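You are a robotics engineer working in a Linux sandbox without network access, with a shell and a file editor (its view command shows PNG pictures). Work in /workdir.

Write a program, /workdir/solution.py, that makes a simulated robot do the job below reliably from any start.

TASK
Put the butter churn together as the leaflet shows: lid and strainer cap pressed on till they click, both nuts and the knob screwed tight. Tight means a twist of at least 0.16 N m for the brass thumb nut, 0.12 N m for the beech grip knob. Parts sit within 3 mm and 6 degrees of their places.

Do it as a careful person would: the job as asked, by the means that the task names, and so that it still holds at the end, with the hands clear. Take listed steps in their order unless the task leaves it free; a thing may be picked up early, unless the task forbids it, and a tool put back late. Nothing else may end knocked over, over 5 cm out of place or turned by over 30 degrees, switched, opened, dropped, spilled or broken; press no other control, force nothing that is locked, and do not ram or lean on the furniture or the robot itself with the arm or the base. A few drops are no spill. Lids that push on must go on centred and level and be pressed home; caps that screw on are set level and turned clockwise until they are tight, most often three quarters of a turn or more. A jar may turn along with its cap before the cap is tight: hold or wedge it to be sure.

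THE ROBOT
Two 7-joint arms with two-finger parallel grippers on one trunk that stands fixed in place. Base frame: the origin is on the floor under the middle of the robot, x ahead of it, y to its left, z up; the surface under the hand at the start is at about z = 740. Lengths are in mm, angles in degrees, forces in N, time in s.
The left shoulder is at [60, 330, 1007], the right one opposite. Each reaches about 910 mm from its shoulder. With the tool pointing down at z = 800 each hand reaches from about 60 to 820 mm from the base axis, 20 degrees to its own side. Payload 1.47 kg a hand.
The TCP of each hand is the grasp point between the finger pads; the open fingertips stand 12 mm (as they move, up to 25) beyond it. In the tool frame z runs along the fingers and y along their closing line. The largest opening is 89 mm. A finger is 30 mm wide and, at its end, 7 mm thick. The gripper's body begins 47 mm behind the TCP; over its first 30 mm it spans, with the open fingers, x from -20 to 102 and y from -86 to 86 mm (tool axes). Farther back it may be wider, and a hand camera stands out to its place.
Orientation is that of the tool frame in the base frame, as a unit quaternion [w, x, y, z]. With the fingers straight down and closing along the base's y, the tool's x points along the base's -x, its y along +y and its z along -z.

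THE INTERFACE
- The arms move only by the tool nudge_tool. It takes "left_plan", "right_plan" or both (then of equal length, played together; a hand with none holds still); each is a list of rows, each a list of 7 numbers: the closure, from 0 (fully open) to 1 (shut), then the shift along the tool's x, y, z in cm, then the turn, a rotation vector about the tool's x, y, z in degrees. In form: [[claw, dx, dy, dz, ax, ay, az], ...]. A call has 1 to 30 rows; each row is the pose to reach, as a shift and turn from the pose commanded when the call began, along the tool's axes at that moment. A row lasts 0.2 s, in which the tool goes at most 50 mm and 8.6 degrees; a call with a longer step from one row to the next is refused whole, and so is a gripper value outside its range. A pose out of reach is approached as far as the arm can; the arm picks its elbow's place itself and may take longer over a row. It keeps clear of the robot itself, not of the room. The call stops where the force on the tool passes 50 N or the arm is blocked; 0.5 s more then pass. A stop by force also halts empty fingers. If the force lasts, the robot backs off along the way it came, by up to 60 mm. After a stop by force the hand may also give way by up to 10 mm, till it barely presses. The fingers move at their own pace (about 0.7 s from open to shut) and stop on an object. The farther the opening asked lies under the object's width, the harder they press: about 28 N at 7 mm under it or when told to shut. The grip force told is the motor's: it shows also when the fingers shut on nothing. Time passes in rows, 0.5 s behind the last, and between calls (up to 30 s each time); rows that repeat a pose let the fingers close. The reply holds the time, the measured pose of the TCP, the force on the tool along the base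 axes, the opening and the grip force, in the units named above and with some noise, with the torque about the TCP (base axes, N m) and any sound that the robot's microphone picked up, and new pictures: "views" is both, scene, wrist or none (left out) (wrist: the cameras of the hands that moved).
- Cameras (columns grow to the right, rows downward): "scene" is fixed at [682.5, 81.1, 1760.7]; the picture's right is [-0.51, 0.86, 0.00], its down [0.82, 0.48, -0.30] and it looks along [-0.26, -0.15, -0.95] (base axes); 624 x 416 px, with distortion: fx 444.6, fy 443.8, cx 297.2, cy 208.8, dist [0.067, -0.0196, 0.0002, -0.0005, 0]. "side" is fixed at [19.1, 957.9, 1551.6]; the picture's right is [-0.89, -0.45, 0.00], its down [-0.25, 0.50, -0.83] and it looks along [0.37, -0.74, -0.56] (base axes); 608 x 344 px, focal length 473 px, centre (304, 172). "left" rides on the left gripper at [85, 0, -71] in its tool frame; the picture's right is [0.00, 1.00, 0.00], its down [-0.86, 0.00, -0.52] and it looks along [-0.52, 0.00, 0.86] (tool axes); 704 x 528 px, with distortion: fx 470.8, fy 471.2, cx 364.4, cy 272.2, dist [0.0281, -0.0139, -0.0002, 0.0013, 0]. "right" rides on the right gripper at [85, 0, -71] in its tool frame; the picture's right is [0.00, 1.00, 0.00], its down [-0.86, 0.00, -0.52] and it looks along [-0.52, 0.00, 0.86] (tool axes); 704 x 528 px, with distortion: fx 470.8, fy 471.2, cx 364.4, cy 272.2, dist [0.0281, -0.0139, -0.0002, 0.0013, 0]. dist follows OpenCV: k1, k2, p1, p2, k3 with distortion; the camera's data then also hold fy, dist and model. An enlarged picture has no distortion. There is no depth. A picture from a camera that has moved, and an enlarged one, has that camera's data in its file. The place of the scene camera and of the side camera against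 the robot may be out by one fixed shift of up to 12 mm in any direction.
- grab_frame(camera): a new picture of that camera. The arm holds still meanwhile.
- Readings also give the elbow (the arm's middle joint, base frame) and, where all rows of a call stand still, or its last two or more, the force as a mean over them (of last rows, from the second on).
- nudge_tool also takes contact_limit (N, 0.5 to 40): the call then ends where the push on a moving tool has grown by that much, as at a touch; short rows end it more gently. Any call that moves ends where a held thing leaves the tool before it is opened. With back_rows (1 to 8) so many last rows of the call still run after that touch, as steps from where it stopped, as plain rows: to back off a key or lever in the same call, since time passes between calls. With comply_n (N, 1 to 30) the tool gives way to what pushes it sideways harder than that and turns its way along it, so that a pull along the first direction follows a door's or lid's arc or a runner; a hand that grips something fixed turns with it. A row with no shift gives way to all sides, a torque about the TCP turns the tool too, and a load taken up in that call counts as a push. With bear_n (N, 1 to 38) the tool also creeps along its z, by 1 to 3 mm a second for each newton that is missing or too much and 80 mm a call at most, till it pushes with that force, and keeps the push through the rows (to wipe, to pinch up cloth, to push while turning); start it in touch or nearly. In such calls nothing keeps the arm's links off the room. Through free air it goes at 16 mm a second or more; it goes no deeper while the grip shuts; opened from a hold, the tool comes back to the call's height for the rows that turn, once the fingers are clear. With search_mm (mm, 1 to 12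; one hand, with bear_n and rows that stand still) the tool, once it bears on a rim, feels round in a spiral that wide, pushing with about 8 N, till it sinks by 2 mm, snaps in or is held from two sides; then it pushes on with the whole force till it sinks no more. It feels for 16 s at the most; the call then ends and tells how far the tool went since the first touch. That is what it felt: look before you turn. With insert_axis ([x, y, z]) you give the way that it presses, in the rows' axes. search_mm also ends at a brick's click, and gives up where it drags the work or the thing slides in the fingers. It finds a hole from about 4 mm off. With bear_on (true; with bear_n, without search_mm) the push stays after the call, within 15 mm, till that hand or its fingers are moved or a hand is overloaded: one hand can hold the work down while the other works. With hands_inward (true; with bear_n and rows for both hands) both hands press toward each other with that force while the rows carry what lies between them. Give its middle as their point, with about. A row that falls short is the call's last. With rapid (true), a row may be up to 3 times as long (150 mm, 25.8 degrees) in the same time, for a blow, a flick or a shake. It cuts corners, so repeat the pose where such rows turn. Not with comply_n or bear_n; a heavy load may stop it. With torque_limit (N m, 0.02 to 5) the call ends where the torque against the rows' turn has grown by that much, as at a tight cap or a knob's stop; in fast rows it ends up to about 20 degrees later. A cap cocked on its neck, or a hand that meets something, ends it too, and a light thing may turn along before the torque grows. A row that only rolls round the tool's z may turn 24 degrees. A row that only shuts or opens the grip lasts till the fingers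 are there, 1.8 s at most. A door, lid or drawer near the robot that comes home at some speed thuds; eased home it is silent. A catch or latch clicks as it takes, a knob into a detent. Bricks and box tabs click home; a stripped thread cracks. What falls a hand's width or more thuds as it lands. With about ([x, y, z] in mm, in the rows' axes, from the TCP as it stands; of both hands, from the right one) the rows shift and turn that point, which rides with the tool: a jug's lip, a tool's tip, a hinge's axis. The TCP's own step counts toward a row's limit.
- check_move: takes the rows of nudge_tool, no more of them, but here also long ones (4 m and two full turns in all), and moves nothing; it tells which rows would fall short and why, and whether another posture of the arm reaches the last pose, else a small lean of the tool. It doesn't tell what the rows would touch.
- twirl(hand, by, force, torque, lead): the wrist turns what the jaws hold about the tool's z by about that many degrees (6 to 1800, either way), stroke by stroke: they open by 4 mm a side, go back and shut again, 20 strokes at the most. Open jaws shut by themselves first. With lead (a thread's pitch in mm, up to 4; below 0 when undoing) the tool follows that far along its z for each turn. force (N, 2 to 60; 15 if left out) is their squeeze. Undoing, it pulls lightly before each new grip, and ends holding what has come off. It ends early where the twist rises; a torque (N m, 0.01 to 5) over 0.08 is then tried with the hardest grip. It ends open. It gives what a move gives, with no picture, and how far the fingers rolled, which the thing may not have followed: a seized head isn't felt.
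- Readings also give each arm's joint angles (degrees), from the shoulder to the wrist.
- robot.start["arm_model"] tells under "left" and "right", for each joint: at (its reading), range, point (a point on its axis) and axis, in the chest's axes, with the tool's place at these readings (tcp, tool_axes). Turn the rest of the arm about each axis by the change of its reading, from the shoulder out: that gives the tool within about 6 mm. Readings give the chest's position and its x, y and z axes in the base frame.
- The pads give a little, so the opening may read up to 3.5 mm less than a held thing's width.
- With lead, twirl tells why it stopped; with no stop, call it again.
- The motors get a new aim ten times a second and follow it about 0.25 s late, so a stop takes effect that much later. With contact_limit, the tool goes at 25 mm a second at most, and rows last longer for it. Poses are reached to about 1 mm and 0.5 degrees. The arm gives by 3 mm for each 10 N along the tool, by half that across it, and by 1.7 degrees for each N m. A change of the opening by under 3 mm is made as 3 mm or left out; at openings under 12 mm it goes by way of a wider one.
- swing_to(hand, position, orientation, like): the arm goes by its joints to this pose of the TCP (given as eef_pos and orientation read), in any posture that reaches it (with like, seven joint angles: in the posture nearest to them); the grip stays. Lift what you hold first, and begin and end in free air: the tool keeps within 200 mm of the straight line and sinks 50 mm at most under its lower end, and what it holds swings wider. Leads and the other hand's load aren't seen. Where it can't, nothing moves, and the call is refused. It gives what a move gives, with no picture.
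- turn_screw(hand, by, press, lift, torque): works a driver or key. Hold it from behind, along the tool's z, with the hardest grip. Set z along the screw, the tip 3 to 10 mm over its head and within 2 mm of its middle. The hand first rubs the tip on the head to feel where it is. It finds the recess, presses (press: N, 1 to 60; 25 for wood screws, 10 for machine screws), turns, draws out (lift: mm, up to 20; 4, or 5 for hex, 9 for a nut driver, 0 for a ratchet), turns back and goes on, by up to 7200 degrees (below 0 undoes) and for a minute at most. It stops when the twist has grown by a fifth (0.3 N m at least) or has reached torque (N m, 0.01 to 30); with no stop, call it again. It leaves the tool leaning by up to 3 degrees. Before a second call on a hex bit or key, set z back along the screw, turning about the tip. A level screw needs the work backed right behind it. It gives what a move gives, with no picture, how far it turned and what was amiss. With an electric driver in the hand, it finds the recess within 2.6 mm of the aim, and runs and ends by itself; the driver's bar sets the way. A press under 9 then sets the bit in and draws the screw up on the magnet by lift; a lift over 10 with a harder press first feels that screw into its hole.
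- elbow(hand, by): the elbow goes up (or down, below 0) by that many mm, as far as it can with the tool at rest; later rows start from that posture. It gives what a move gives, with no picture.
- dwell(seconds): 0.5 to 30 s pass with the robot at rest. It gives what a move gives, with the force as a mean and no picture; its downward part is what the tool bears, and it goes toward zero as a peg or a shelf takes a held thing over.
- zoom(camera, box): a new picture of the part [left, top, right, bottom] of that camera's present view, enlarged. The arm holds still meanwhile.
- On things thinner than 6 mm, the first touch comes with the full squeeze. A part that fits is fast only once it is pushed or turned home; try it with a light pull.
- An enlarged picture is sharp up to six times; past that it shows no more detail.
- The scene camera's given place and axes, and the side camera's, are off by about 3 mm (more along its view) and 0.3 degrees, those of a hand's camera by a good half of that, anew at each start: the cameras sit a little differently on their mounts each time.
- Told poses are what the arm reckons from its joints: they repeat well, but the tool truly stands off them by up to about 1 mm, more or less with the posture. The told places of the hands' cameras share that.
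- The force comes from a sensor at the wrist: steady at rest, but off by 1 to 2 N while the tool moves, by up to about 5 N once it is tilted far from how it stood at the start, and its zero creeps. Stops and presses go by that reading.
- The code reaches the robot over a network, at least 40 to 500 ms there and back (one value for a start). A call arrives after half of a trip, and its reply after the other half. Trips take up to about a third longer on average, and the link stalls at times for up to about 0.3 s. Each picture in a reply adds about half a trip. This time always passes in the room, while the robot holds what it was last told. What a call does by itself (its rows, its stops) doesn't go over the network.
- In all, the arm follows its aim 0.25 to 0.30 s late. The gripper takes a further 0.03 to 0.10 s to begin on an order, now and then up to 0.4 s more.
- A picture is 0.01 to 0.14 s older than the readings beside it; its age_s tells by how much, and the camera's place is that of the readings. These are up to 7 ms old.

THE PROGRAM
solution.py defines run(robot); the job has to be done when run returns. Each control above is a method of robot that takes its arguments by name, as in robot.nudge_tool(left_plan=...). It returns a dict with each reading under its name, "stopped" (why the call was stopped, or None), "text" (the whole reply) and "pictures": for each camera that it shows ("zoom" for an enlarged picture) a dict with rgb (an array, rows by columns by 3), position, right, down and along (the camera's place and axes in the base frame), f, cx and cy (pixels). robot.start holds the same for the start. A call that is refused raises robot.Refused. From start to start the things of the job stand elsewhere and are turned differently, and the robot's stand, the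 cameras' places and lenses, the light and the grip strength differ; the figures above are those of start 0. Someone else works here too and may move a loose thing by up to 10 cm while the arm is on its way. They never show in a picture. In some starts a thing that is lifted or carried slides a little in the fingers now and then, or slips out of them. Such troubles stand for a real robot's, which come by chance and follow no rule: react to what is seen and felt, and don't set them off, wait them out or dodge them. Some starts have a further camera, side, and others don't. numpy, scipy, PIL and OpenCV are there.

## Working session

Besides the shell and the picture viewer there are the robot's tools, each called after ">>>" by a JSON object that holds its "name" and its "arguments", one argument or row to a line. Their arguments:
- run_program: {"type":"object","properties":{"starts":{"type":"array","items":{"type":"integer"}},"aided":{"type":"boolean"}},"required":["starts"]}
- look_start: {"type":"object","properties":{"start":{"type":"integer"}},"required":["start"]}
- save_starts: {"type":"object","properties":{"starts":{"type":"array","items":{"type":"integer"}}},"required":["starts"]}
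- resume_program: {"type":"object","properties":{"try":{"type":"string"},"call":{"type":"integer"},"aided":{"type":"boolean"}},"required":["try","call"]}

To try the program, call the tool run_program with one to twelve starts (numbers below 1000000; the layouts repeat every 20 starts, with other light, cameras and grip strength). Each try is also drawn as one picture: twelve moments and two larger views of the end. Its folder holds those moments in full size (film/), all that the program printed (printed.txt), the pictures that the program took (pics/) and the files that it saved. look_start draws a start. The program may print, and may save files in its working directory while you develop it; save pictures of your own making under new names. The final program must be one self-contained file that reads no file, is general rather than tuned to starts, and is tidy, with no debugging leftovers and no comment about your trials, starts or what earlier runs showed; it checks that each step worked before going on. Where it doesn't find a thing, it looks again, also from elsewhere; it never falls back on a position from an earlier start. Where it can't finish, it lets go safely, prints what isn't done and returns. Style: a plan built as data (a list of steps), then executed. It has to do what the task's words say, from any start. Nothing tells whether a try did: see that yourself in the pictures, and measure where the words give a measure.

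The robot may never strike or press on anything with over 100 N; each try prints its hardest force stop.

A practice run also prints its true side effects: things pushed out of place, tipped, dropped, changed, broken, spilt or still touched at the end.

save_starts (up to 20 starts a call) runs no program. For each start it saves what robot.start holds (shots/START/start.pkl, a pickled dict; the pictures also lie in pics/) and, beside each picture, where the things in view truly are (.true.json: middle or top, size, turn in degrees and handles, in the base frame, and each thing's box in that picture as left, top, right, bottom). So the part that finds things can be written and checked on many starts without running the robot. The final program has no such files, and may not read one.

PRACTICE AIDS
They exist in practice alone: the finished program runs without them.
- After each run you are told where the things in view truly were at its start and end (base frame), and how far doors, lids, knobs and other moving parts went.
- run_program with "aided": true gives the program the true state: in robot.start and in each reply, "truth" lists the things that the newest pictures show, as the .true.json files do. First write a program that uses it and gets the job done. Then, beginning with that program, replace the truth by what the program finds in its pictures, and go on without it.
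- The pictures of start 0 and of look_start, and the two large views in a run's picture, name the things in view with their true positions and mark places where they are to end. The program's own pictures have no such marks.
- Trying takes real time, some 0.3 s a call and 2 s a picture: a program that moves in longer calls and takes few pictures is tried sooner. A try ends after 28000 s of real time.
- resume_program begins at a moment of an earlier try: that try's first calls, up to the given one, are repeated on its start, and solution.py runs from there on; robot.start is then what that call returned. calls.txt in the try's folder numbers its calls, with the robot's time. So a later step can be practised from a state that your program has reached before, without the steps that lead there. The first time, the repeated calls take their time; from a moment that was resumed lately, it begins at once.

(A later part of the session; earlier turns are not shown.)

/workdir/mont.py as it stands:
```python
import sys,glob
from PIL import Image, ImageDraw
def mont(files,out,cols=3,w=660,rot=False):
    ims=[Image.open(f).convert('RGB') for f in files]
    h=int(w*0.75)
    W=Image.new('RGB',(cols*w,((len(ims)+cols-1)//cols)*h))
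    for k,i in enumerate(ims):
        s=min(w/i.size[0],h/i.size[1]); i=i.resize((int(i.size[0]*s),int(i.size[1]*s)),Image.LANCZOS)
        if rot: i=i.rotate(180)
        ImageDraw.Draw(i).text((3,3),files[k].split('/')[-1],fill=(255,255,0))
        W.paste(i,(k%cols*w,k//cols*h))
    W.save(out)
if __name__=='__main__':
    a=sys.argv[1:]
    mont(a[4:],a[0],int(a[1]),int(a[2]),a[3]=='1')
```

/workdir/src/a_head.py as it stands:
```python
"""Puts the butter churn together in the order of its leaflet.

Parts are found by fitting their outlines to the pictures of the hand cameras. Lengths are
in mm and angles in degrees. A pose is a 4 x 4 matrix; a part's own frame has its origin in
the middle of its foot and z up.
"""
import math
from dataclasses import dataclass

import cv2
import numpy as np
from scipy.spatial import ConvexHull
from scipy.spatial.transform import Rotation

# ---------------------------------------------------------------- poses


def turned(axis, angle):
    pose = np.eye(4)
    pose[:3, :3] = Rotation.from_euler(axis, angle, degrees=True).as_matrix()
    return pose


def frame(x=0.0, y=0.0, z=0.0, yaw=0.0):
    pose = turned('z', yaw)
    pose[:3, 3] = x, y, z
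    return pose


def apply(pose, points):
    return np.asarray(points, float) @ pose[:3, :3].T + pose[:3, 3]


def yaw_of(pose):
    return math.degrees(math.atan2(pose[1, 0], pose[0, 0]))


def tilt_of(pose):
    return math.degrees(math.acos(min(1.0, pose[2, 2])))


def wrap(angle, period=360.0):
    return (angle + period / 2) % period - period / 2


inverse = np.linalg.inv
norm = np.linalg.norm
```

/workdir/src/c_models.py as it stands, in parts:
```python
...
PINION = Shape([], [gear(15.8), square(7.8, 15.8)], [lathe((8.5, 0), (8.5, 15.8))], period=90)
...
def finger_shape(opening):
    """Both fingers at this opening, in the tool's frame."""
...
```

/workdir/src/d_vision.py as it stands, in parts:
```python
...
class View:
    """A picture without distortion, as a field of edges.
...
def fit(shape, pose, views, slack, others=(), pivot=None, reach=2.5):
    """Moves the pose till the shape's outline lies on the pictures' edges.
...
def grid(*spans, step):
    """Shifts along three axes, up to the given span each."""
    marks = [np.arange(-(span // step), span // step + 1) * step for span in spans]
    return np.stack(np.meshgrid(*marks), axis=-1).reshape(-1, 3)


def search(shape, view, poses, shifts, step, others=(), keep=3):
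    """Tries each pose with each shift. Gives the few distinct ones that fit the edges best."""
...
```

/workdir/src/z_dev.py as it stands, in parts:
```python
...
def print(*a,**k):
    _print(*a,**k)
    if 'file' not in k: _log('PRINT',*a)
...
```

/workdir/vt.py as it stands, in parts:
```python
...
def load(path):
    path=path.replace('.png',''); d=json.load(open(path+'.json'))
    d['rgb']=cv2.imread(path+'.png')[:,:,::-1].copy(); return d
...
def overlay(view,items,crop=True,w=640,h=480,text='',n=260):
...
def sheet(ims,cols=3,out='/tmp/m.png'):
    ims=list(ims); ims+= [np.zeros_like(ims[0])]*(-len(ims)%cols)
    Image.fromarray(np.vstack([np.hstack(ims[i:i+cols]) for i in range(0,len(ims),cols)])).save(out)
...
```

>>> {"name": "run_program", "arguments": {
  "starts": [105,106,107,108,109,110],
  "aided": true
}}

```text
start 105: the program ran to its end; ended at 972 s after 594 calls; force stops 0; side effects: none; picture: runs/034_start105/film.png
truly, at the start (base frame, mm): glass churn jar middle [462.0, 33.0, 811.0], turned -92.0 degrees; beech dasher middle [443.0, 157.0, 828.0], turned -76.0 degrees; brass washer middle [616.0, -301.0, 755.0], turned -98.0 degrees; brass pinion middle [393.0, -83.0, 748.0], turned -101.0 degrees; crank wheel middle [628.0, -144.0, 795.0], turned -68.0 degrees; red bearing bar middle [533.0, -142.0, 749.0], turned 15.0 degrees; red churn lid middle [596.0, 242.0, 786.0], turned -98.0 degrees; brass thumb nut middle [449.0, -193.0, 748.0], turned -96.0 degrees; brass thumb nut middle [528.0, -256.0, 748.0], turned -117.0 degrees; white strainer cap middle [429.0, 301.0, 748.0], turned -107.0 degrees; beech grip knob middle [603.0, 363.0, 768.0], turned -81.0 degrees; dasher block middle [443.0, 157.0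, 753.0], turned -96.0 degrees
truly, at the end (base frame, mm): glass churn jar middle [459.0, 35.0, 811.0], turned -93.0 degrees; beech dasher middle [459.0, 35.0, 830.0], turned -93.0 degrees; brass pinion middle [459.0, 35.0, 901.0], turned 87.0 degrees; crank wheel middle [457.0, -33.0, 925.0], turned 176.0 degrees; red bearing bar middle [458.0, -18.0, 951.0], turned 88.0 degrees; red churn lid middle [459.0, 30.0, 917.0], turned -92.0 degrees; brass thumb nut middle [481.0, -19.0, 960.0], turned -129.0 degrees; brass thumb nut middle [433.0, -18.0, 960.0], turned -168.0 degrees; white strainer cap middle [425.0, 50.0, 895.0], turned 24.0 degrees; beech grip knob middle [472.0, 68.0, 920.0], turned 36.0 degrees; dasher block middle [443.0, 158.0, 753.0], turned -96.0 degrees; washer rest middle [616.0, -301.0, 747.0], turned -98.0 degrees; leaflet middle [835.0, -73.0, 873.0], turned -100.0 degrees
Trouble: the pinion cannot be made out in the fingers.
Trouble: the pinion cannot be made out in the fingers.
Trouble: the pinion cannot be made out in the fingers.
Trouble: the lid is not where it was.
Trouble: the lid is not where it was.
Trouble: the lid is not where it was.
Trouble: the lid is not where it was.
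Trouble: the lid is not where it was.
NOT DONE screw_tight knob

start 106: the program ran to its end; ended at 883 s after 538 calls; force stops 0; side effects: none; picture: runs/034_start106/film.png
truly, at the start (base frame, mm): glass churn jar middle [522.0, -12.0, 811.0], turned -74.0 degrees; beech dasher middle [412.0, 182.0, 828.0], turned -34.0 degrees; brass washer middle [737.0, -296.0, 755.0], turned -80.0 degrees; brass pinion middle [402.0, -29.0, 748.0], turned -63.0 degrees; crank wheel middle [619.0, -201.0, 795.0], turned -75.0 degrees; red bearing bar middle [384.0, -225.0, 749.0], turned 21.0 degrees; red churn lid middle [611.0, 233.0, 786.0], turned -115.0 degrees; brass thumb nut middle [386.0, -156.0, 748.0], turned -62.0 degrees; brass thumb nut middle [543.0, -350.0, 748.0], turned -126.0 degrees; white strainer cap middle [436.0, 360.0, 748.0], turned -103.0 degrees; beech grip knob middle [584.0, 373.0, 768.0], turned -66.0 degrees; dasher block middle [412.0, 182.0, 753.0], turned -54.0 degrees
truly, at the end (base frame, mm): glass churn jar middle [523.0, -12.0, 811.0], turned -74.0 degrees; beech dasher middle [522.0, -12.0, 830.0], turned -2.0 degrees; brass pinion middle [522.0, -12.0, 901.0], turned -93.0 degrees; crank wheel middle [521.0, -80.0, 925.0], turned -1.0 degrees; red bearing bar middle [522.0, -65.0, 951.0], turned 87.0 degrees; red churn lid middle [522.0, -17.0, 917.0], turned -91.0 degrees; brass thumb nut middle [545.0, -66.0, 960.0], turned -115.0 degrees; brass thumb nut middle [497.0, -65.0, 960.0], turned -119.0 degrees; white strainer cap middle [488.0, 3.0, 895.0], turned 30.0 degrees; beech grip knob middle [535.0, 21.0, 920.0], turned 54.0 degrees; dasher block middle [411.0, 182.0, 753.0], turned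 -54.0 degrees; leaflet middle [824.0, 100.0, 873.0], turned -90.0 degrees; washer rest middle [737.0, -296.0, 747.0], turned -80.0 degrees
Looking for the pinion.
Trouble: the lid is not where it was.
Trouble: the lid is not where it was.
Trouble: the lid is not where it was.
Trouble: the lid is not where it was.
Trouble: the lid is not where it was.
NOT DONE screw_tight knob

start 107: the program ran to its end; ended at 885 s after 519 calls; force stops 0; side effects: none; picture: runs/034_start107/film.png
truly, at the start (base frame, mm): glass churn jar middle [512.0, 25.0, 811.0], turned -62.0 degrees; beech dasher middle [427.0, 218.0, 828.0], turned -54.0 degrees; brass washer middle [614.0, -311.0, 755.0], turned -110.0 degrees; brass pinion middle [416.0, -173.0, 748.0], turned -51.0 degrees; crank wheel middle [603.0, -167.0, 795.0], turned -74.0 degrees; red bearing bar middle [440.0, -288.0, 749.0], turned 33.0 degrees; red churn lid middle [614.0, 217.0, 786.0], turned -82.0 degrees; brass thumb nut middle [483.0, -202.0, 748.0], turned -114.0 degrees; brass thumb nut middle [553.0, -308.0, 748.0], turned -104.0 degrees; white strainer cap middle [422.0, 350.0, 748.0], turned -108.0 degrees; beech grip knob middle [588.0, 382.0, 768.0], turned -116.0 degrees; dasher block middle [427.0, 218.0, 753.0], turned -74.0 degrees
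truly, at the end (base frame, mm): glass churn jar middle [516.0, 25.0, 811.0], turned -66.0 degrees; beech dasher middle [515.0, 25.0, 830.0], turned -8.0 degrees; brass washer middle [515.0, 25.0, 892.0], turned -20.0 degrees; brass pinion middle [516.0, 25.0, 901.0], turned -8.0 degrees; crank wheel middle [510.0, -43.0, 925.0], turned 171.0 degrees; red bearing bar middle [511.0, -28.0, 951.0], turned 85.0 degrees; red churn lid middle [515.0, 20.0, 917.0], turned -95.0 degrees; brass thumb nut middle [535.0, -30.0, 960.0], turned -139.0 degrees; brass thumb nut middle [487.0, -26.0, 960.0], turned -129.0 degrees; white strainer cap middle [482.0, 42.0, 895.0], turned 22.0 degrees; beech grip knob middle [530.0, 57.0, 920.0], turned -2.0 degrees; dasher block middle [426.0, 218.0, 753.0], turned -74.0 degrees; leaflet middle [841.0, -66.0, 873.0], turned -76.0 degrees; washer rest middle [614.0, -311.0, 747.0], turned -110.0 degrees
Trouble: the pinion cannot be made out in the fingers.
Trouble: the lid is not where it was.
Trouble: the lid is not where it was.
Trouble: the lid is not where it was.
Trouble: the lid is not where it was.
Trouble: the lid is not where it was.
NOT DONE screw_tight knob

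start 108: the program ran to its end; ended at 298 s after 203 calls; force stops 0; side effects: none; picture: runs/034_start108/film.png
truly, at the start (base frame, mm): glass churn jar middle [477.0, 34.0, 811.0], turned -81.0 degrees; beech dasher middle [430.0, 229.0, 828.0], turned -98.0 degrees; brass washer middle [639.0, -344.0, 755.0], turned -65.0 degrees; brass pinion middle [435.0, -122.0, 748.0], turned -71.0 degrees; crank wheel middle [610.0, -169.0, 795.0], turned -59.0 degrees; red bearing bar middle [514.0, -129.0, 749.0], turned -10.0 degrees; red churn lid middle [596.0, 190.0, 786.0], turned -80.0 degrees; brass thumb nut middle [508.0, -265.0, 748.0], turned -73.0 degrees; brass thumb nut middle [483.0, -354.0, 748.0], turned -121.0 degrees; white strainer cap middle [534.0, 296.0, 748.0], turned -78.0 degrees; beech grip knob middle [585.0, 322.0, 768.0], turned -99.0 degrees; dasher block middle [430.0, 229.0, 753.0], turned -118.0 degrees; washer rest middle [639.0, -344.0, 747.0], turned -65.0 degrees
truly, at the end (base frame, mm): glass churn jar middle [477.0, 33.0, 811.0], turned -81.0 degrees; beech dasher middle [477.0, 33.0, 830.0], turned -88.0 degrees; brass pinion middle [477.0, 33.0, 901.0], turned 2.0 degrees; crank wheel middle [479.0, -34.0, 925.0], turned 3.0 degrees; red bearing bar middle [514.0, -129.0, 749.0], turned -10.0 degrees; red churn lid middle [477.0, 28.0, 917.0], turned -88.0 degrees; brass thumb nut middle [508.0, -265.0, 748.0], turned -73.0 degrees; brass thumb nut middle [483.0, -354.0, 748.0], turned -121.0 degrees; white strainer cap middle [534.0, 296.0, 748.0], turned -78.0 degrees; beech grip knob middle [585.0, 322.0, 768.0], turned -99.0 degrees; dasher block middle [429.0, 228.0, 753.0], turned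 -118.0 degrees
Trouble: the left hand is caught.
Trouble: the crank wheel does not sit right.
Trouble: there is no room to take the crank wheel.
Trouble: there is no room to take the crank wheel.
Trouble: there is no room to take the crank wheel.
Trouble: there is no room to take the crank wheel.
NOT DONE put_on crank wheel

start 109: the program ran to its end; ended at 988 s after 548 calls; force stops 0; side effects: none; picture: runs/034_start109/film.png
truly, at the start (base frame, mm): glass churn jar middle [478.0, 3.0, 811.0], turned -90.0 degrees; beech dasher middle [388.0, 175.0, 828.0], turned -88.0 degrees; brass washer middle [647.0, -302.0, 755.0], turned -82.0 degrees; brass pinion middle [344.0, -104.0, 748.0], turned -108.0 degrees; crank wheel middle [621.0, -123.0, 795.0], turned -80.0 degrees; red bearing bar middle [507.0, -143.0, 749.0], turned 17.0 degrees; red churn lid middle [609.0, 221.0, 786.0], turned -91.0 degrees; brass thumb nut middle [406.0, -190.0, 748.0], turned -108.0 degrees; brass thumb nut middle [536.0, -264.0, 748.0], turned -71.0 degrees; white strainer cap middle [507.0, 245.0, 748.0], turned -96.0 degrees; beech grip knob middle [586.0, 319.0, 768.0], turned -103.0 degrees; dasher block middle [388.0, 175.0, 753.0], turned -108.0 degrees
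truly, at the end (base frame, mm): glass churn jar middle [481.0, 4.0, 811.0], turned -90.0 degrees; beech dasher middle [481.0, 4.0, 830.0], turned -90.0 degrees; brass washer middle [481.0, 5.0, 892.0], turned -12.0 degrees; brass pinion middle [481.0, 5.0, 901.0], turned 0.0 degrees; crank wheel middle [482.0, -63.0, 925.0], turned 70.0 degrees; red bearing bar middle [482.0, -48.0, 951.0], turned 91.0 degrees; red churn lid middle [481.0, -1.0, 917.0], turned -89.0 degrees; brass thumb nut middle [506.0, -49.0, 960.0], turned -150.0 degrees; brass thumb nut middle [458.0, -49.0, 960.0], turned -64.0 degrees; white strainer cap middle [446.0, 18.0, 895.0], turned 57.0 degrees; beech grip knob middle [493.0, 38.0, 920.0], turned 10.0 degrees; dasher block middle [388.0, 175.0, 753.0], turned -108.0 degrees; washer rest middle [647.0, -302.0, 747.0], turned -83.0 degrees; leaflet middle [826.0, 97.0, 873.0], turned -78.0 degrees
Trouble: the second nut does not sit right.
Trouble: the lid is not where it was.
Trouble: the lid is not where it was.
Trouble: the lid is not where it was.
Trouble: the lid is not where it was.
Trouble: the lid is not where it was.
NOT DONE screw_tight knob

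start 110: the program ran to its end; ended at 360 s after 294 calls; force stops 0; side effects: none; picture: runs/034_start110/film.png
truly, at the start (base frame, mm): glass churn jar middle [490.0, 26.0, 811.0], turned -88.0 degrees; beech dasher middle [376.0, 220.0, 828.0], turned -61.0 degrees; brass washer middle [622.0, -249.0, 755.0], turned -102.0 degrees; brass pinion middle [474.0, -122.0, 748.0], turned -88.0 degrees; crank wheel middle [604.0, -132.0, 795.0], turned -73.0 degrees; red bearing bar middle [384.0, -198.0, 749.0], turned -11.0 degrees; red churn lid middle [629.0, 220.0, 786.0], turned -83.0 degrees; brass thumb nut middle [510.0, -251.0, 748.0], turned -101.0 degrees; brass thumb nut middle [442.0, -341.0, 748.0], turned -75.0 degrees; white strainer cap middle [588.0, 326.0, 748.0], turned -93.0 degrees; beech grip knob middle [515.0, 301.0, 768.0], turned -82.0 degrees; dasher block middle [376.0, 220.0, 753.0], turned -81.0 degrees; washer rest middle [622.0, -249.0, 747.0], turned -102.0 degrees
truly, at the end (base frame, mm): glass churn jar middle [490.0, 26.0, 811.0], turned -88.0 degrees; beech dasher middle [490.0, 25.0, 830.0], turned 2.0 degrees; brass washer middle [460.0, 14.0, 888.0], turned 167.0 degrees; brass pinion middle [474.0, -122.0, 748.0], turned -88.0 degrees; crank wheel middle [604.0, -132.0, 795.0], turned -73.0 degrees; red bearing bar middle [384.0, -198.0, 749.0], turned -11.0 degrees; red churn lid middle [491.0, 21.0, 917.0], turned -87.0 degrees; brass thumb nut middle [510.0, -251.0, 748.0], turned -101.0 degrees; brass thumb nut middle [442.0, -341.0, 748.0], turned -75.0 degrees; white strainer cap middle [588.0, 326.0, 748.0], turned -93.0 degrees; beech grip knob middle [515.0, 301.0, 768.0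], turned -82.0 degrees; dasher block middle [376.0, 220.0, 753.0], turned -81.0 degrees
Trouble: the washer slipped out of the fingers.
Looking for the washer.
Trouble: not found: washer.
Looking for the washer.
Trouble: not found: washer.
Looking for the washer.
Trouble: not found: washer.
Looking for the washer.
Trouble: not found: washer.
NOT DONE put_on washer
```

```bash
cd /workdir; for s in 105 106 107 108 109 110; do echo == $s; ./lg 034_start$s | awk '/STEP put_on \(.dasher/{p=1} p' | grep -E "SLID|MISS|PRINT|SHORT|tighten|thud|snap|search_mm|False" | grep -v "MISS washer" | grep -v "lid is not" | sed 's/F \[.*w / w /; s/ at \[[^]]*\]//; s/ J \[.*//; s/TRUE.*//' | cut -c1-120 | head -24; done
```

```text
== 105
 97 138 left [] ['heard: snap'] [464.1 35.5 915.7 269.4 -0.2]  w 16.7
 140 205 PRINT Trouble: the pinion cannot be made out in the fingers.
 167 251 PRINT Trouble: the pinion cannot be made out in the fingers.
 191 292 PRINT Trouble: the pinion cannot be made out in the fingers.
 215 332 grip pinion 0.78 d [0.7 0.3 -0.7] [-0. 0. 0.] SLID w 23.1 F 27.6 [460.7 32. 957.5 179.4 0.2] 
 238 366 grip crank wheel 0.66 d [0.6 0.1 -1.1] [0.3 -1.6 0.1] SLID w 15.6 F 27.9 [517.2 21.7 997.4 -90. 88.2] 
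 355 578 tighten (0.25, -48)
 474 795 tighten (0.22, 64)
 495 827 grip strainer cap 0.93 d [-0.4 0.1 0.2] [0. -0.2 0. ] SLID w 22.9 F 27.5 [424.7 48.2 939. 133.1 0.6] 
 512 850 left [] ['heard: snap'] [426.3 51.4 927.5 289.9 -0.4]  w 0.0
 535 884 left ['bear_n', 'search_mm', 'insert_axis'] it sank and bears again, or is [] [473. 70.3 948.8 269.6 0.1]  w 29
 546 901 MISS lid 0.02 [466.3 31.4 870.7 -82.1 0.4] 
 558 918 MISS lid 0.02 [466.4 31.2 870.7 -81.9 0.4] 
 570 935 MISS lid 0.02 [466.2 31.5 870.7 -82.1 0.4] 
 582 953 MISS lid 0.02 [466.3 31.2 870.7 -82. 0.4] 
 594 971 MISS lid 0.05 [457.1 40.3 870.7 -98.3 0.4] 
 594 971 PRINT NOT DONE screw_tight knob
== 106
 78 113 grip lid 0.72 d [-0. 0.1 6. ] [-0.5 0.6 0. ] SLID w 25.9 F 28.2 [522.9 -13.5 871.8 -90.7 0.3] 
 100 145 left [] ['heard: snap'] [524.4 -14.1 915.6 269.5 -0.3]  w 17.6
 132 195 MISS pinion 0.03 [406.9 -26.9 740.1 31. 0. ] 
 132 195 PRINT Looking for the pinion.
 138 201 MISS pinion 0.00 None 
 139 201 MISS pinion 0.00 None 
 144 210 MISS pinion 0.00 None 
 145 210 MISS pinion 0.14 [518.4 -333.7 740. -47.7 0. ] 
 149 215 MISS pinion 0.15 [505.4 -330.9 740. 44.4 0. ] 
 150 215 MISS pinion 0.00 None 
 151 215 MISS pinion 0.20 [657.4 -243.9 740. -23. 0. ] 
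 152 215 MISS pinion 0.20 [527. -343.8 740. -23. 0. ] 
 153 215 MISS pinion 0.00 None 
 157 221 MISS pinion 0.27 [649.2 -184.3 740. -23.6 0. ] 
 161 225 MISS pinion 0.00 None 
 197 279 grip crank wheel 0.56 d [-2.1 0.2 -0.3] [-0.1 -4.9 -0.1] SLID w 15.7 F 27.5 [576.7 -23.3 993.2 -89.9 84.9] 
 202 287 grip crank wheel 0.45 d [0.2 -0. -0.1] [-0.3 1.6 0. ] SLID w 15.9 F 28.2 [522.1 -24.5 940.1 81.7 91.4] 
 321 505 tighten (0.25, -21)
 412 687 tighten (0.27, -47)
 433 722 grip strainer cap 0.90 d [-0.4 -0.1 0.2] [-0.2 -0.2 -0.1] SLID w 22.7 F 28.1 [489.6 2.7 940.5 133. 0.6] 
 457 753 left [] ['heard: snap'] [489.6 2.3 927.5 292.7 -0.5]  w 0.0
 474 782 grip knob 0.72 d [-0.6 -0.1 0.4] [-0.2 0.3 0. ] SLID w 30.0 F 27.5 [537.9 21.4 944.2 117.6 0.4] 
 490 806 MISS lid 0.00 [523.4 -13.1 870.6 -81.9 0.4] 
 502 825 MISS lid 0.03 [529.2 -10.1 870.6 -82.1 0.4] 
== 107
 69 98 grip lid 0.72 d [0.4 0.1 5.5] [-0.5 1. -0. ] SLID w 26.0 F 27.8 [512.7 145.5 947.7 -90.8 1. ] 
 94 137 left [] ['heard: snap'] [512.9 25.4 916.3 269.3 -0.4]  w 16.8
 112 165 grip washer 0.91 d [-0. -0. 0.] [-0. -0.2 -0.1] SLID w 22.0 F 28.2 [513.2 24.4 958.4 163.9 0.6] 
 135 199 PRINT Trouble: the pinion cannot be made out in the fingers.
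 180 265 grip crank wheel 0.66 d [0.6 0.1 -1.1] [0.3 -0.4 -0.2] SLID w 15.5 F 27.9 [565.6 13.3 999.4 -59.5 89.5] 
 210 325 right ['bear_n', 'search_mm', 'insert_axis'] [] [512.1 -25.4 992.3 -182.3 0.1]  w 26.0
 211 326 lower_onto ('bearing bar', False, 'off', ([2.6, 0.1, 40.8]), ([511.8, -27.1, 1013.5, -181.9, -0.3]), ([0.2, -0.
 303 507 tighten (0.23, -60)
 393 690 tighten (0.25, -52)
 420 736 left ['bear_n', 'search_mm', 'insert_axis'] it sank and bears again, or is [] [481.1 41.1 920. 279.6 -0.4]  w 2
 437 758 left [] ['heard: snap'] [482. 41.9 927.7 290.6 -0.1]  w 0.0
 460 794 left ['bear_n', 'search_mm', 'insert_axis'] it sank and bears again, or is [] [530.5 57.9 950.3 264.4 -0.3]  w 
 471 810 MISS lid 0.06 [508.7 27.5 871.2 -103.5 0.2] 
 483 828 MISS lid 0.04 [517.2 30.5 871.2 -87.9 0.2] 
 495 846 MISS lid 0.05 [517.2 19.3 871.3 -88.2 0.2] 
 507 864 MISS lid 0.06 [509.2 31.3 871.3 -103.3 0.2] 
 519 885 MISS lid 0.06 [517.5 19.1 871.3 -88.2 0.2] 
 519 885 PRINT NOT DONE screw_tight knob
== 108
 98 148 left [] ['heard: snap'] [478.6 34. 916.4 271.1 0. ]  w 16.8
 99 149 PRINT Trouble: the left hand is caught.
 178 269 grip crank wheel 0.45 d [0.8 -0.2 -0.1] [0.3 0.3 0.1] SLID w 15.7 F 21.7 [476.2 21.3 938.3 87.2 90.5] 
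 181 273 PRINT Trouble: the crank wheel does not sit right.
 188 282 PRINT Trouble: there is no room to take the crank wheel.
 193 287 PRINT Trouble: there is no room to take the crank wheel.
 198 292 PRINT Trouble: there is no room to take the crank wheel.
 203 298 PRINT Trouble: there is no room to take the crank wheel.
 203 298 PRINT NOT DONE put_on crank wheel
== 109
 80 127 grip lid 0.77 d [-0.3 0.1 6.1] [-0.1 -0.1 0. ] SLID w 25.8 F 27.9 [478.9 5. 872.7 -89.3 0.2] 
 97 153 left [] ['heard: snap'] [479.1 5.7 915.4 270.6 0.1]  w 16.3
 161 262 grip crank wheel 0.60 d [1.4 0.2 -1.4] [0. -0.7 -0.4] SLID w 15.6 F 27.5 [531.3 -10.7 999.5 -52.8 89.5] 
 305 544 tighten (0.24, 61)
 389 718 tighten (0.25, -63)
 395 728 PRINT Trouble: the second nut does not sit right.
 427 784 tighten (0.23, -64)
 448 823 grip strainer cap 0.94 d [0.6 0.1 -0.6] [0. -0.1 0. ] SLID w 22.8 F 27.7 [441.4 16. 940.9 152.4 0.3] 
 453 829 grip strainer cap 0.98 d [-0.2 -0. 0.3] [0.1 -0. -0.1] SLID w 22.8 F 28.2 [445.9 18.3 893.9 150.7 0.3] 
 454 832 left ['bear_n', 'search_mm', 'insert_axis'] it sank and bears again, or is [] [446.2 17.8 921.3 300.4 0.1]  w 2
 466 850 left [] ['heard: snap'] [446.3 18.9 927.6 295.4 -0.3]  w 0.0
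 489 892 left ['bear_n', 'search_mm', 'insert_axis'] it sank and bears again, or is [] [492.6 39.7 947.6 265.9 0.5]  w 2
 500 910 MISS lid 0.00 [486.6 8.5 870.6 -97.6 0.3] 
 512 929 MISS lid 0.07 [487.4 7.6 870.5 -85.2 0.3] 
 524 949 MISS lid 0.05 [487. 11. 870.6 -86.1 0.3] 
 536 968 MISS lid 0.00 [483.6 11.5 870.6 -97.6 0.3] 
 548 988 MISS lid 0.00 [483.6 11.5 870.6 -97.6 0.3] 
 548 988 PRINT NOT DONE screw_tight knob
== 110
 81 116 grip lid 0.82 d [0.1 -0. -0.5] [0.4 -0. 0. ] SLID w 25.9 F 26.2 [489.9 24.5 872. -87.7 0.1] 
 98 139 left [] ['heard: snap'] [490.5 24.3 915.4 272.4 -0.3]  w 16.3
 115 167 PRINT Trouble: the washer slipped out of the fingers.
 122 174 PRINT Looking for the washer.
 158 210 PRINT Trouble: not found: washer.
 163 216 PRINT Looking for the washer.
 202 258 PRINT Trouble: not found: washer.
 207 265 PRINT Looking for the washer.
 246 306 PRINT Trouble: not found: washer.
 254 318 PRINT Looking for the washer.
 294 359 PRINT Trouble: not found: washer.
 294 359 PRINT NOT DONE put_on washer
```

```bash
cd /workdir && ./lg 034_start105 | awk '/put_on \(.pinion/{p=1} p' | grep -E "pinion" | grep -v choose | head -8 | cut -c1-170; ./lg 034_start108 | grep -E "^ (8[5-9]|9[0-9]|10[0-9]|16.|17.|18[01]) " | cut -c1-200; ./lg 034_start109 | grep -E "^ (39[0-5]) "| cut -c1-170; ./lg 034_start106 | grep -E "^ (13[2-9]|1[456].) "| cut -c1-120;  ./lg 034_start110 | grep -E "^ (10[5-9]|11.|12[0-3]) "| cut -c1-220; ./lg 034_start107 | grep -E "^ (20[0-9]|21[0-9]) "| cut -c1-190
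```

```text
 124 177 STEP put_on ('pinion',)
 130 188 sight pinion 0.86 [392.9 -83.2 740. -11.3 0. ] TRUE [393. -83. 740. -101. 0.]
 133 192 sight pinion 0.77 [392.9 -83.1 739.8 -11.2 0. ] TRUE [393. -83. 740. -101. 0.]
 140 205 grip pinion 0.29 d [0.7 1.7 -1.1] [-0.2 -0.1 0.2] at [0.7 -0. 28.8] w 23.1 F 28.0 [462.2 32.1 957.6 179.1 0.2] TRUE [462. 30. 957. 89. 0.]
 140 205 PRINT Trouble: the pinion cannot be made out in the fingers.
 146 212 STEP put_on ('pinion',)
 157 234 sight pinion 0.88 [393.9 -101.3 739.9 -11.4 0. ] TRUE [394. -101. 740. -101. 0.]
 160 238 sight pinion 0.78 [393.9 -101.3 739.8 -11.4 0. ] TRUE [394. -101. 740. -101. 0.]
 85 128 STEP press_home ('lid', 16, 19.5, 360)
 91 140 left ['contact_limit'] touch[] [478. 33.8 917.3 271.1 -0. ] F [-0.6 0.2 0.6] w 16.0 J [24. 11. 13. 112. -3. 57. 129.]
 98 148 left [] ['heard: snap'] [478.6 34. 916.4 271.1 0. ] F [-6. 4.1 15.6] w 16.8 J [23. 11. 13. 112. -3. 57. 128.]
 99 149 left [] the held thing left the tool; [] [478.1 34.9 924.4 271.1 0.1] F [-0.2 0.1 0.2] w 16.0 J [24. 11. 13. 112. -3. 58. 128.]
 99 149 PRINT Trouble: the left hand is caught.
 106 157 STEP press_home ('lid', 16, 19.5, 360)
 109 164 left ['contact_limit'] touch[] [478.6 33.6 916.6 271.1 0. ] F [-0.5 0.3 0.5] w 16.0 J [24. 11. 12. 112. -3. 57. 129.]
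 164 245 sight crank wheel 0.75 [603.8 -159.6 739.5 -58.8 0. ] TRUE [604.1 -159.1 740. -59. 0. ]
 167 251 sight crank wheel 0.66 [603.9 -159.6 738.7 -58.9 0. ] TRUE [604.1 -159.1 740. -59. 0. ]
 173 261 grip crank wheel 0.63 d [1.2 -0.1 -1.2] [0.2 -0. -0.1] at [0.3 0. 26.1] w 15.7 F 22.3 [532. 21.3 1000. 59.2 90.1] TRUE [537.8 -46.4 937. 99. 91. ]
 174 261 sight lid 0.49 [477.2 32.7 870.4 -90.5 0.1] TRUE [476.9 34.5 870. -89. 0. ]
 177 269 right ['contact_limit'] touch[] [475.8 -60.5 907.5 -90.6 90. ] F [-3.7 2.9 -1.4] w 15.7 J [4. 24. -0. 131. 94. 89. -155.]
 178 269 grip crank wheel 0.45 d [0.8 -0.2 -0.1] [0.3 0.3 0.1] at [0.3 0. 26.1] SLID w 15.7 F 21.7 [476.2 21.3 938.3 87.2 90.5] TRUE [478.4 -47.5 875. 92. 91. ]
 178 269 lower_onto ('crank wheel', True, 'off', ([-1. , 1.6, 0.9]), ([475.9, -60.5, 908.1, -90.5, 90.2]), ([-3.7, 2.9, -1.4]))
 181 273 sight crank wheel 0.66 [473.9 23. 934.1 -7.6 89.9] TRUE [467.5 -34.6 873. 3. 90. ]
 181 273 PRINT Trouble: the crank wheel does not sit right.
 395 728 sight second nut 0.85 [503.8 -49.6 952.2 -44.7 0.4] TRUE [505. -49. 952. -150. 0.]
 395 728 PRINT Trouble: the second nut does not sit right.
 132 195 MISS pinion 0.03 [406.9 -26.9 740.1 31. 0. ] TRUE [385. 18. 740. -63. 0.]
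 132 195 PRINT Looking for the pinion.
 138 201 MISS pinion 0.00 None TRUE [384. 21. 740. -63. 0.]
 139 201 MISS pinion 0.00 None TRUE [384. 21. 740. -63. 0.]
 144 210 MISS pinion 0.00 None TRUE [384. 21. 740. -63. 0.]
 145 210 MISS pinion 0.14 [518.4 -333.7 740. -47.7 0. ] TRUE [384. 21. 740. -63. 0.]
 149 215 MISS pinion 0.15 [505.4 -330.9 740. 44.4 0. ] TRUE [384. 21. 740. -63. 0.]
 150 215 MISS pinion 0.00 None TRUE [384. 21. 740. -63. 0.]
 151 215 MISS pinion 0.20 [657.4 -243.9 740. -23. 0. ] TRUE [384. 21. 740. -63. 0.]
 152 215 MISS pinion 0.20 [527. -343.8 740. -23. 0. ] TRUE [384. 21. 740. -63. 0.]
 153 215 MISS pinion 0.00 None TRUE [384. 21. 740. -63. 0.]
 157 221 MISS pinion 0.27 [649.2 -184.3 740. -23.6 0. ] TRUE [384. 21. 740. -63. 0.]
 161 225 MISS pinion 0.00 None TRUE [384. 21. 740. -63. 0.]
 162 225 sight pinion 0.80 [382. 19.9 740.1 27.4 0. ] TRUE [384. 21. 740. -63. 0.]
 162 225 choose_grasp ('pinion', (240, 0), 16.5)
 165 232 sight pinion 0.88 [383.1 21.9 740.3 27.2 0. ] TRUE [384. 21. 740. -63. 0.]
 168 236 sight pinion 0.84 [383.2 21.7 739.8 27.2 0. ] TRUE [384. 21. 740. -63. 0.]
 107 153 sight washer 0.86 [622.1 -250.6 753.7 78.6 0. ] TRUE [622. -249. 754. -102. 0.]
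 110 156 sight washer 0.75 [622.8 -250.7 754.5 78.6 0. ] TRUE [622. -249. 754. -102. 0.]
 115 167 right [] the held thing left the tool; [] [490.4 31.8 983.4 -90.8 -16.2] F [-0.1 -0.1 0. ] w 0.0 J [51. 28. -8. 76. -8. 88. -45.]
 115 167 PRINT Trouble: the washer slipped out of the fingers.
 116 168 left [] the held thing left the tool; [] [390.4 339.9 1085.7 160.2 0.1] F [0.1 0.3 0. ] w 25.0 J [29. -32. -23. 124. -11. 86. -9.]
 122 174 STEP put_on ('washer',)
 122 174 PRINT Looking for the washer.
 204 302 grip bearing bar 0.90 d [0.1 -0. -0.2] [0. -0.3 0.1] at [0.1 0. 24.8] w 26.0 F 27.9 [509.9 -27.9 1007.6 89.1 0.3] TRUE [511. -28. 1007. 89. 0.]
 205 302 sight lid 0.74 [510.9 25.6 871.2 -91.9 0.2] TRUE [512.1 25.5 870. -91. 0. ]
 208 307 right ['contact_limit'] touch[] [508.7 -26.4 992.8 -181.9 -0. ] F [0.3 0. 0.3] w 26.0 J [-87. -37. 101. 94. 36. 80. 12.]
 209 307 grip bearing bar 0.91 d [-0. 0.1 -0.1] [-0. -0.2 0.1] at [0.1 0. 24.8] w 26.0 F 28.4 [509. -26. 963.3 88.1 0.4] TRUE [510. -26. 963. 88. 0.]
 210 325 right ['bear_n', 'search_mm', 'insert_axis'] [] [512.1 -25.4 992.3 -182.3 0.1] F [0.9 2. 5.7] w 26.0 J [-87. -37. 101. 94. 37. 80. 12.]
 211 326 lower_onto ('bearing bar', False, 'off', ([2.6, 0.1, 40.8]), ([511.8, -27.1, 1013.5, -181.9, -0.3]), ([0.2, -0.2, -0.9]))
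 213 327 grip bearing bar 0.94 d [-0.1 -0. -0. ] [0.1 -0.4 0.1] at [0.1 0. 24.8] w 26.0 F 27.8 [508.3 -27.5 1007.8 88. 0.3] TRUE [509. -28. 1008. 88. 0.]
 214 327 sight lid 0.74 [515. 24.2 871.4 -93.6 0.2] TRUE [515.3 24.5 870. -93. 0. ]
 217 336 right ['contact_limit'] touch[] [511.9 -28.8 971.1 -183.8 0. ] F [0.3 -0.1 0.4] w 26.0 J [-86. -39. 101. 97. 39. 78. 12.]
 218 336 grip bearing bar 0.81 d [0.1 0.1 -0.3] [-0. -0.3 0.1] at [0.1 0. 24.8] w 26.0 F 28.0 [511.7 -28.4 942.4 86. 0.2] TRUE [513. -29. 942. 86. 0.]
 218 336 lower_onto ('bearing bar', True, 'off', ([-0.1, 0.2, -1.5]), ([511.5, -28.2, 971.4, -183.9, 0.2]), ([0.3, -0.1, 0.4]))
```

```bash
cd /workdir && ./lg 034_start105 | grep -E "choose_grasp \('pinion|grip pinion|calib" | cut -c1-170 | uniq -f3; ./lg 034_start107 | grep -E "choose_grasp \('pinion|grip pinion|calib" | cut -c1-170| uniq -f3; cat > pk.py <<'E'
import sys,glob,re
# pk.py RUN call call ... -> picture files of these calls
def pic(run,n):
    d=glob.glob('/workdir/runs/%s*'%run)[0]
    calls=[l.split() for l in open(d+'/calls.txt')]
    k=sum(1 for c in calls if c[0].isdigit() and int(c[0])<=n and c[3] in('zoom','grab_frame'))
    fs=[f for f in sorted(glob.glob(d+'/pics/*.png'),key=lambda f:int(f.split('/')[-1].split('_')[0])) if not f.split('/')[-1].startswith('000')]
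    return fs[k-1]
if __name__=='__main__':
    a=sys.argv[1:]; run=None
    for x in a:
        if '_' in x: run=x
        else: print(pic(run,int(x)))
E
python3 pk.py 034_start105 133 140 215 034_start107 135; python3 mont.py /tmp/m.png 2 600 0 $(python3 pk.py 034_start105 133 140 215 034_start107 135)
```

```text
 6 9 calibrate ('right', True, 0.84, ([-0.8, -0.9, -0.5]))
 24 34 calibrate ('left', True, 0.85, ([0.4, 0. , 1.2]))
 124 177 choose_grasp ('pinion', (120, -15), 18.0)
 140 205 grip pinion 0.29 d [0.7 1.7 -1.1] [-0.2 -0.1 0.2] at [0.7 -0. 28.8] w 23.1 F 28.0 [462.2 32.1 957.6 179.1 0.2] TRUE [462. 30. 957. 89. 0.]
 146 212 choose_grasp ('pinion', (120, -15), 18.0)
 146 212 choose_grasp ('pinion', (90, 0), 18.0)
 167 251 grip pinion 0.29 d [1.3 1.7 -1.3] [-0. 0.3 0.1] at [0.8 0. 25.7] w 23.1 F 28.0 [460.8 32.7 957.8 179.2 0.4] TRUE [460. 31. 957. 89. 0.]
 173 258 choose_grasp ('pinion', (90, 0), 18.0)
 191 292 grip pinion 0.31 d [0.3 1.6 -0.6] [-0.1 0.1 0. ] at [0.3 -0. 25.6] w 23.1 F 27.8 [461.4 31.7 958.3 179.3 0.3] TRUE [460. 31. 959. 89. 0.]
 197 299 choose_grasp ('pinion', (90, 0), 16.4)
 215 332 grip pinion 0.78 d [0.7 0.3 -0.7] [-0. 0. 0.] at [-0.1 0. 26.3] SLID w 23.1 F 27.6 [460.7 32. 957.5 179.4 0.2] TRUE [461. 32. 958. 89. 0.]
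 220 340 grip pinion 0.76 d [0.4 -0.2 -0.4] [0.1 -0.2 -0.1] at [0.6 0.3 25.6] w 23.1 F 27.8 [461.6 33.2 893. 179.5 0.1] TRUE [462. 33. 893. 89. 0.]
 6 9 calibrate ('right', True, 0.83, ([-1.8, -0.6, -0.7]))
 25 36 calibrate ('left', True, 0.8, ([1.5, -0.2, -1.3]))
 121 178 choose_grasp ('pinion', (150, 0), 18.0)
 135 199 grip pinion 0.34 d [0.8 -0.1 -0.8] [-0.1 0.2 -0.1] at [-0.6 0. 24.7] w 23.2 F 28.3 [511.6 25.5 958.8 88.8 0.4] TRUE [512. 24. 957. 5. 0.]
 141 206 choose_grasp ('pinion', (150, 0), 18.0)
 157 231 grip pinion 0.80 d [0.6 0. -0.7] [0.1 -0. 0.1] at [-0.3 0. 25.6] w 23.2 F 27.9 [512.2 25.1 958.7 88.7 0.5] TRUE [513. 24. 958. -1. 0.]
 162 239 grip pinion 0.77 d [-0.3 0. -0. ] [0. -0.3 0. ] at [-0.3 0. 25.6] w 23.2 F 27.7 [511.7 24.8 893.1 88.3 0.4] TRUE [512. 24. 893. -2. 0.]
/workdir/runs/034_start105/pics/159_zoom.png
/workdir/runs/034_start105/pics/168_zoom.png
/workdir/runs/034_start105/pics/251_zoom.png
/workdir/runs/034_start107/pics/161_zoom.png
```

View /tmp/m.png

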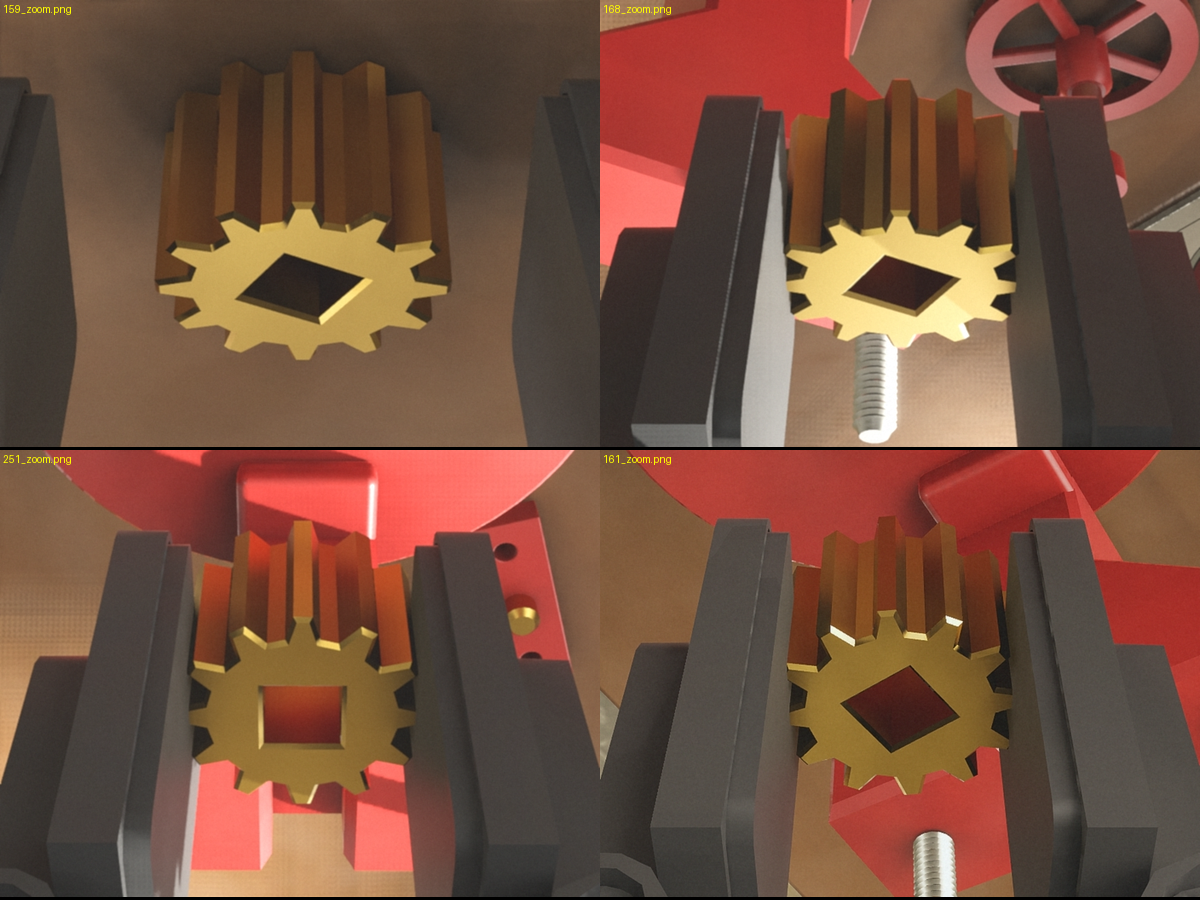

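```bash
cd /workdir && cat >> vt.py <<'E'
import pickle
from pk import pic
def rview(run,n):
    """calibrated view and tool pose for call n of a run"""
    d=glob.glob('/workdir/runs/%s*'%run)[0]; st=pickle.load(open(sorted(glob.glob(d+'/state_*.pkl'))[-1],'rb'))
    f=pic(run,n); p=load(f); AX=('right','down','along')
    cam=frame(*p['position']); cam[:3,:3]=Rotation.from_matrix(np.transpose([p[a] for a in AX])).as_matrix()
    side=p.get('of') or p.get('camera')
    return p,cam,st
def cview(run,n,side):
    p,cam,st=rview(run,n); h=st['hands'][side]; tool=cam@inverse(h['mount']); c=tool@h['camera_fix']@h['mount']
    return View({**p,**dict(zip(('right','down','along'),c[:3,:3].T)),'position':c[:3,3]}),tool
E
cat > /tmp/t1.py <<'E'
exec(open('/workdir/vt.py').read())
DOWN=np.diag([-1.0,1,-1,1])
ims=[]
for run,n,lean,yaw,atz in (('034_start105',140,-15,120,28.8),('034_start105',167,0,90,25.7),('034_start107',135,0,150,24.7)):
    v,tool=cview(run,n,'right'); others=[(finger_shape(23.1),tool)]
    grip=frame(0.7,0,atz)@inverse(frame(0,0,4,yaw)@turned('y',lean)@DOWN)
    pose=tool@grip
    ims.append(overlay(v,[(PINION,pose,others)],w=450,h=380,text='guess'))
    for reach in (0.6,1,1.5):
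        p,s=fit(PINION,pose,[v],(0.3,0.3,0.5,0.3,0.4,0.3),others,None,reach); print(run,reach,round(s,2),(inverse(tool)@p-grip)[:3,3],yaw_of(inverse(pose)@p))
    poses=[pose@frame(yaw=a) for a in range(-12,13,3)]
    for g in search(PINION,v,poses,grid(1,0.5,3,step=0.5)@tool[:3,:3].T,0.5,others):
        p,s=fit(PINION,g,[v],(0.3,0.3,0.5,0.3,0.4,3),others,None,1); print('   s',round(s,2),(inverse(tool)@p-grip)[:3,3],yaw_of(inverse(pose)@p))
sheet(ims)
E
python3 /tmp/t1.py
```

```text
034_start105 0.6 0.69 [-0.02  0.09 -0.  ] 0.009371855242026902
034_start105 1 0.69 [-0.03  0.1  -0.01] 0.0038944431044835976
034_start105 1.5 0.69 [-0.03  0.12 -0.01] 0.0034321828909430574
   s 0.72 [-1.03  0.1   0.97] 0.31617721700185747
   s 0.67 [ 0.42  0.37 -0.55] -0.061867980121513455
   s 0.68 [-0.43  0.42  0.23] 0.30055691337179874
034_start105 0.6 0.75 [0.02 0.11 0.2 ] -0.10457536032850744
034_start105 1 0.75 [0.02 0.11 0.2 ] -0.10455896607460628
034_start105 1.5 0.75 [0.02 0.11 0.2 ] -0.104590226012472
   s 0.77 [-0.92  0.09  1.09] -0.3060226543738598
   s 0.74 [ 0.48  0.1  -0.25] -0.32374318698964644
   s 0.76 [-0.1   0.09  0.32] -0.38782549804229766
034_start107 0.6 0.35 [-0.05  0.03 -0.13] 0.0354239475613895
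034_start107 1 0.35 [-0.06  0.02 -0.13] 0.03477524387881514
034_start107 1.5 0.35 [-0.06  0.02 -0.13] 0.03441060026839653
   s 0.75 [-0.92  0.09  0.6 ] 6.068894255917987
   s 0.71 [ 0.48  0.05 -0.73] 6.060238624588622
   s 0.72 [-0.12  0.13 -0.15] 6.221236929172238
```

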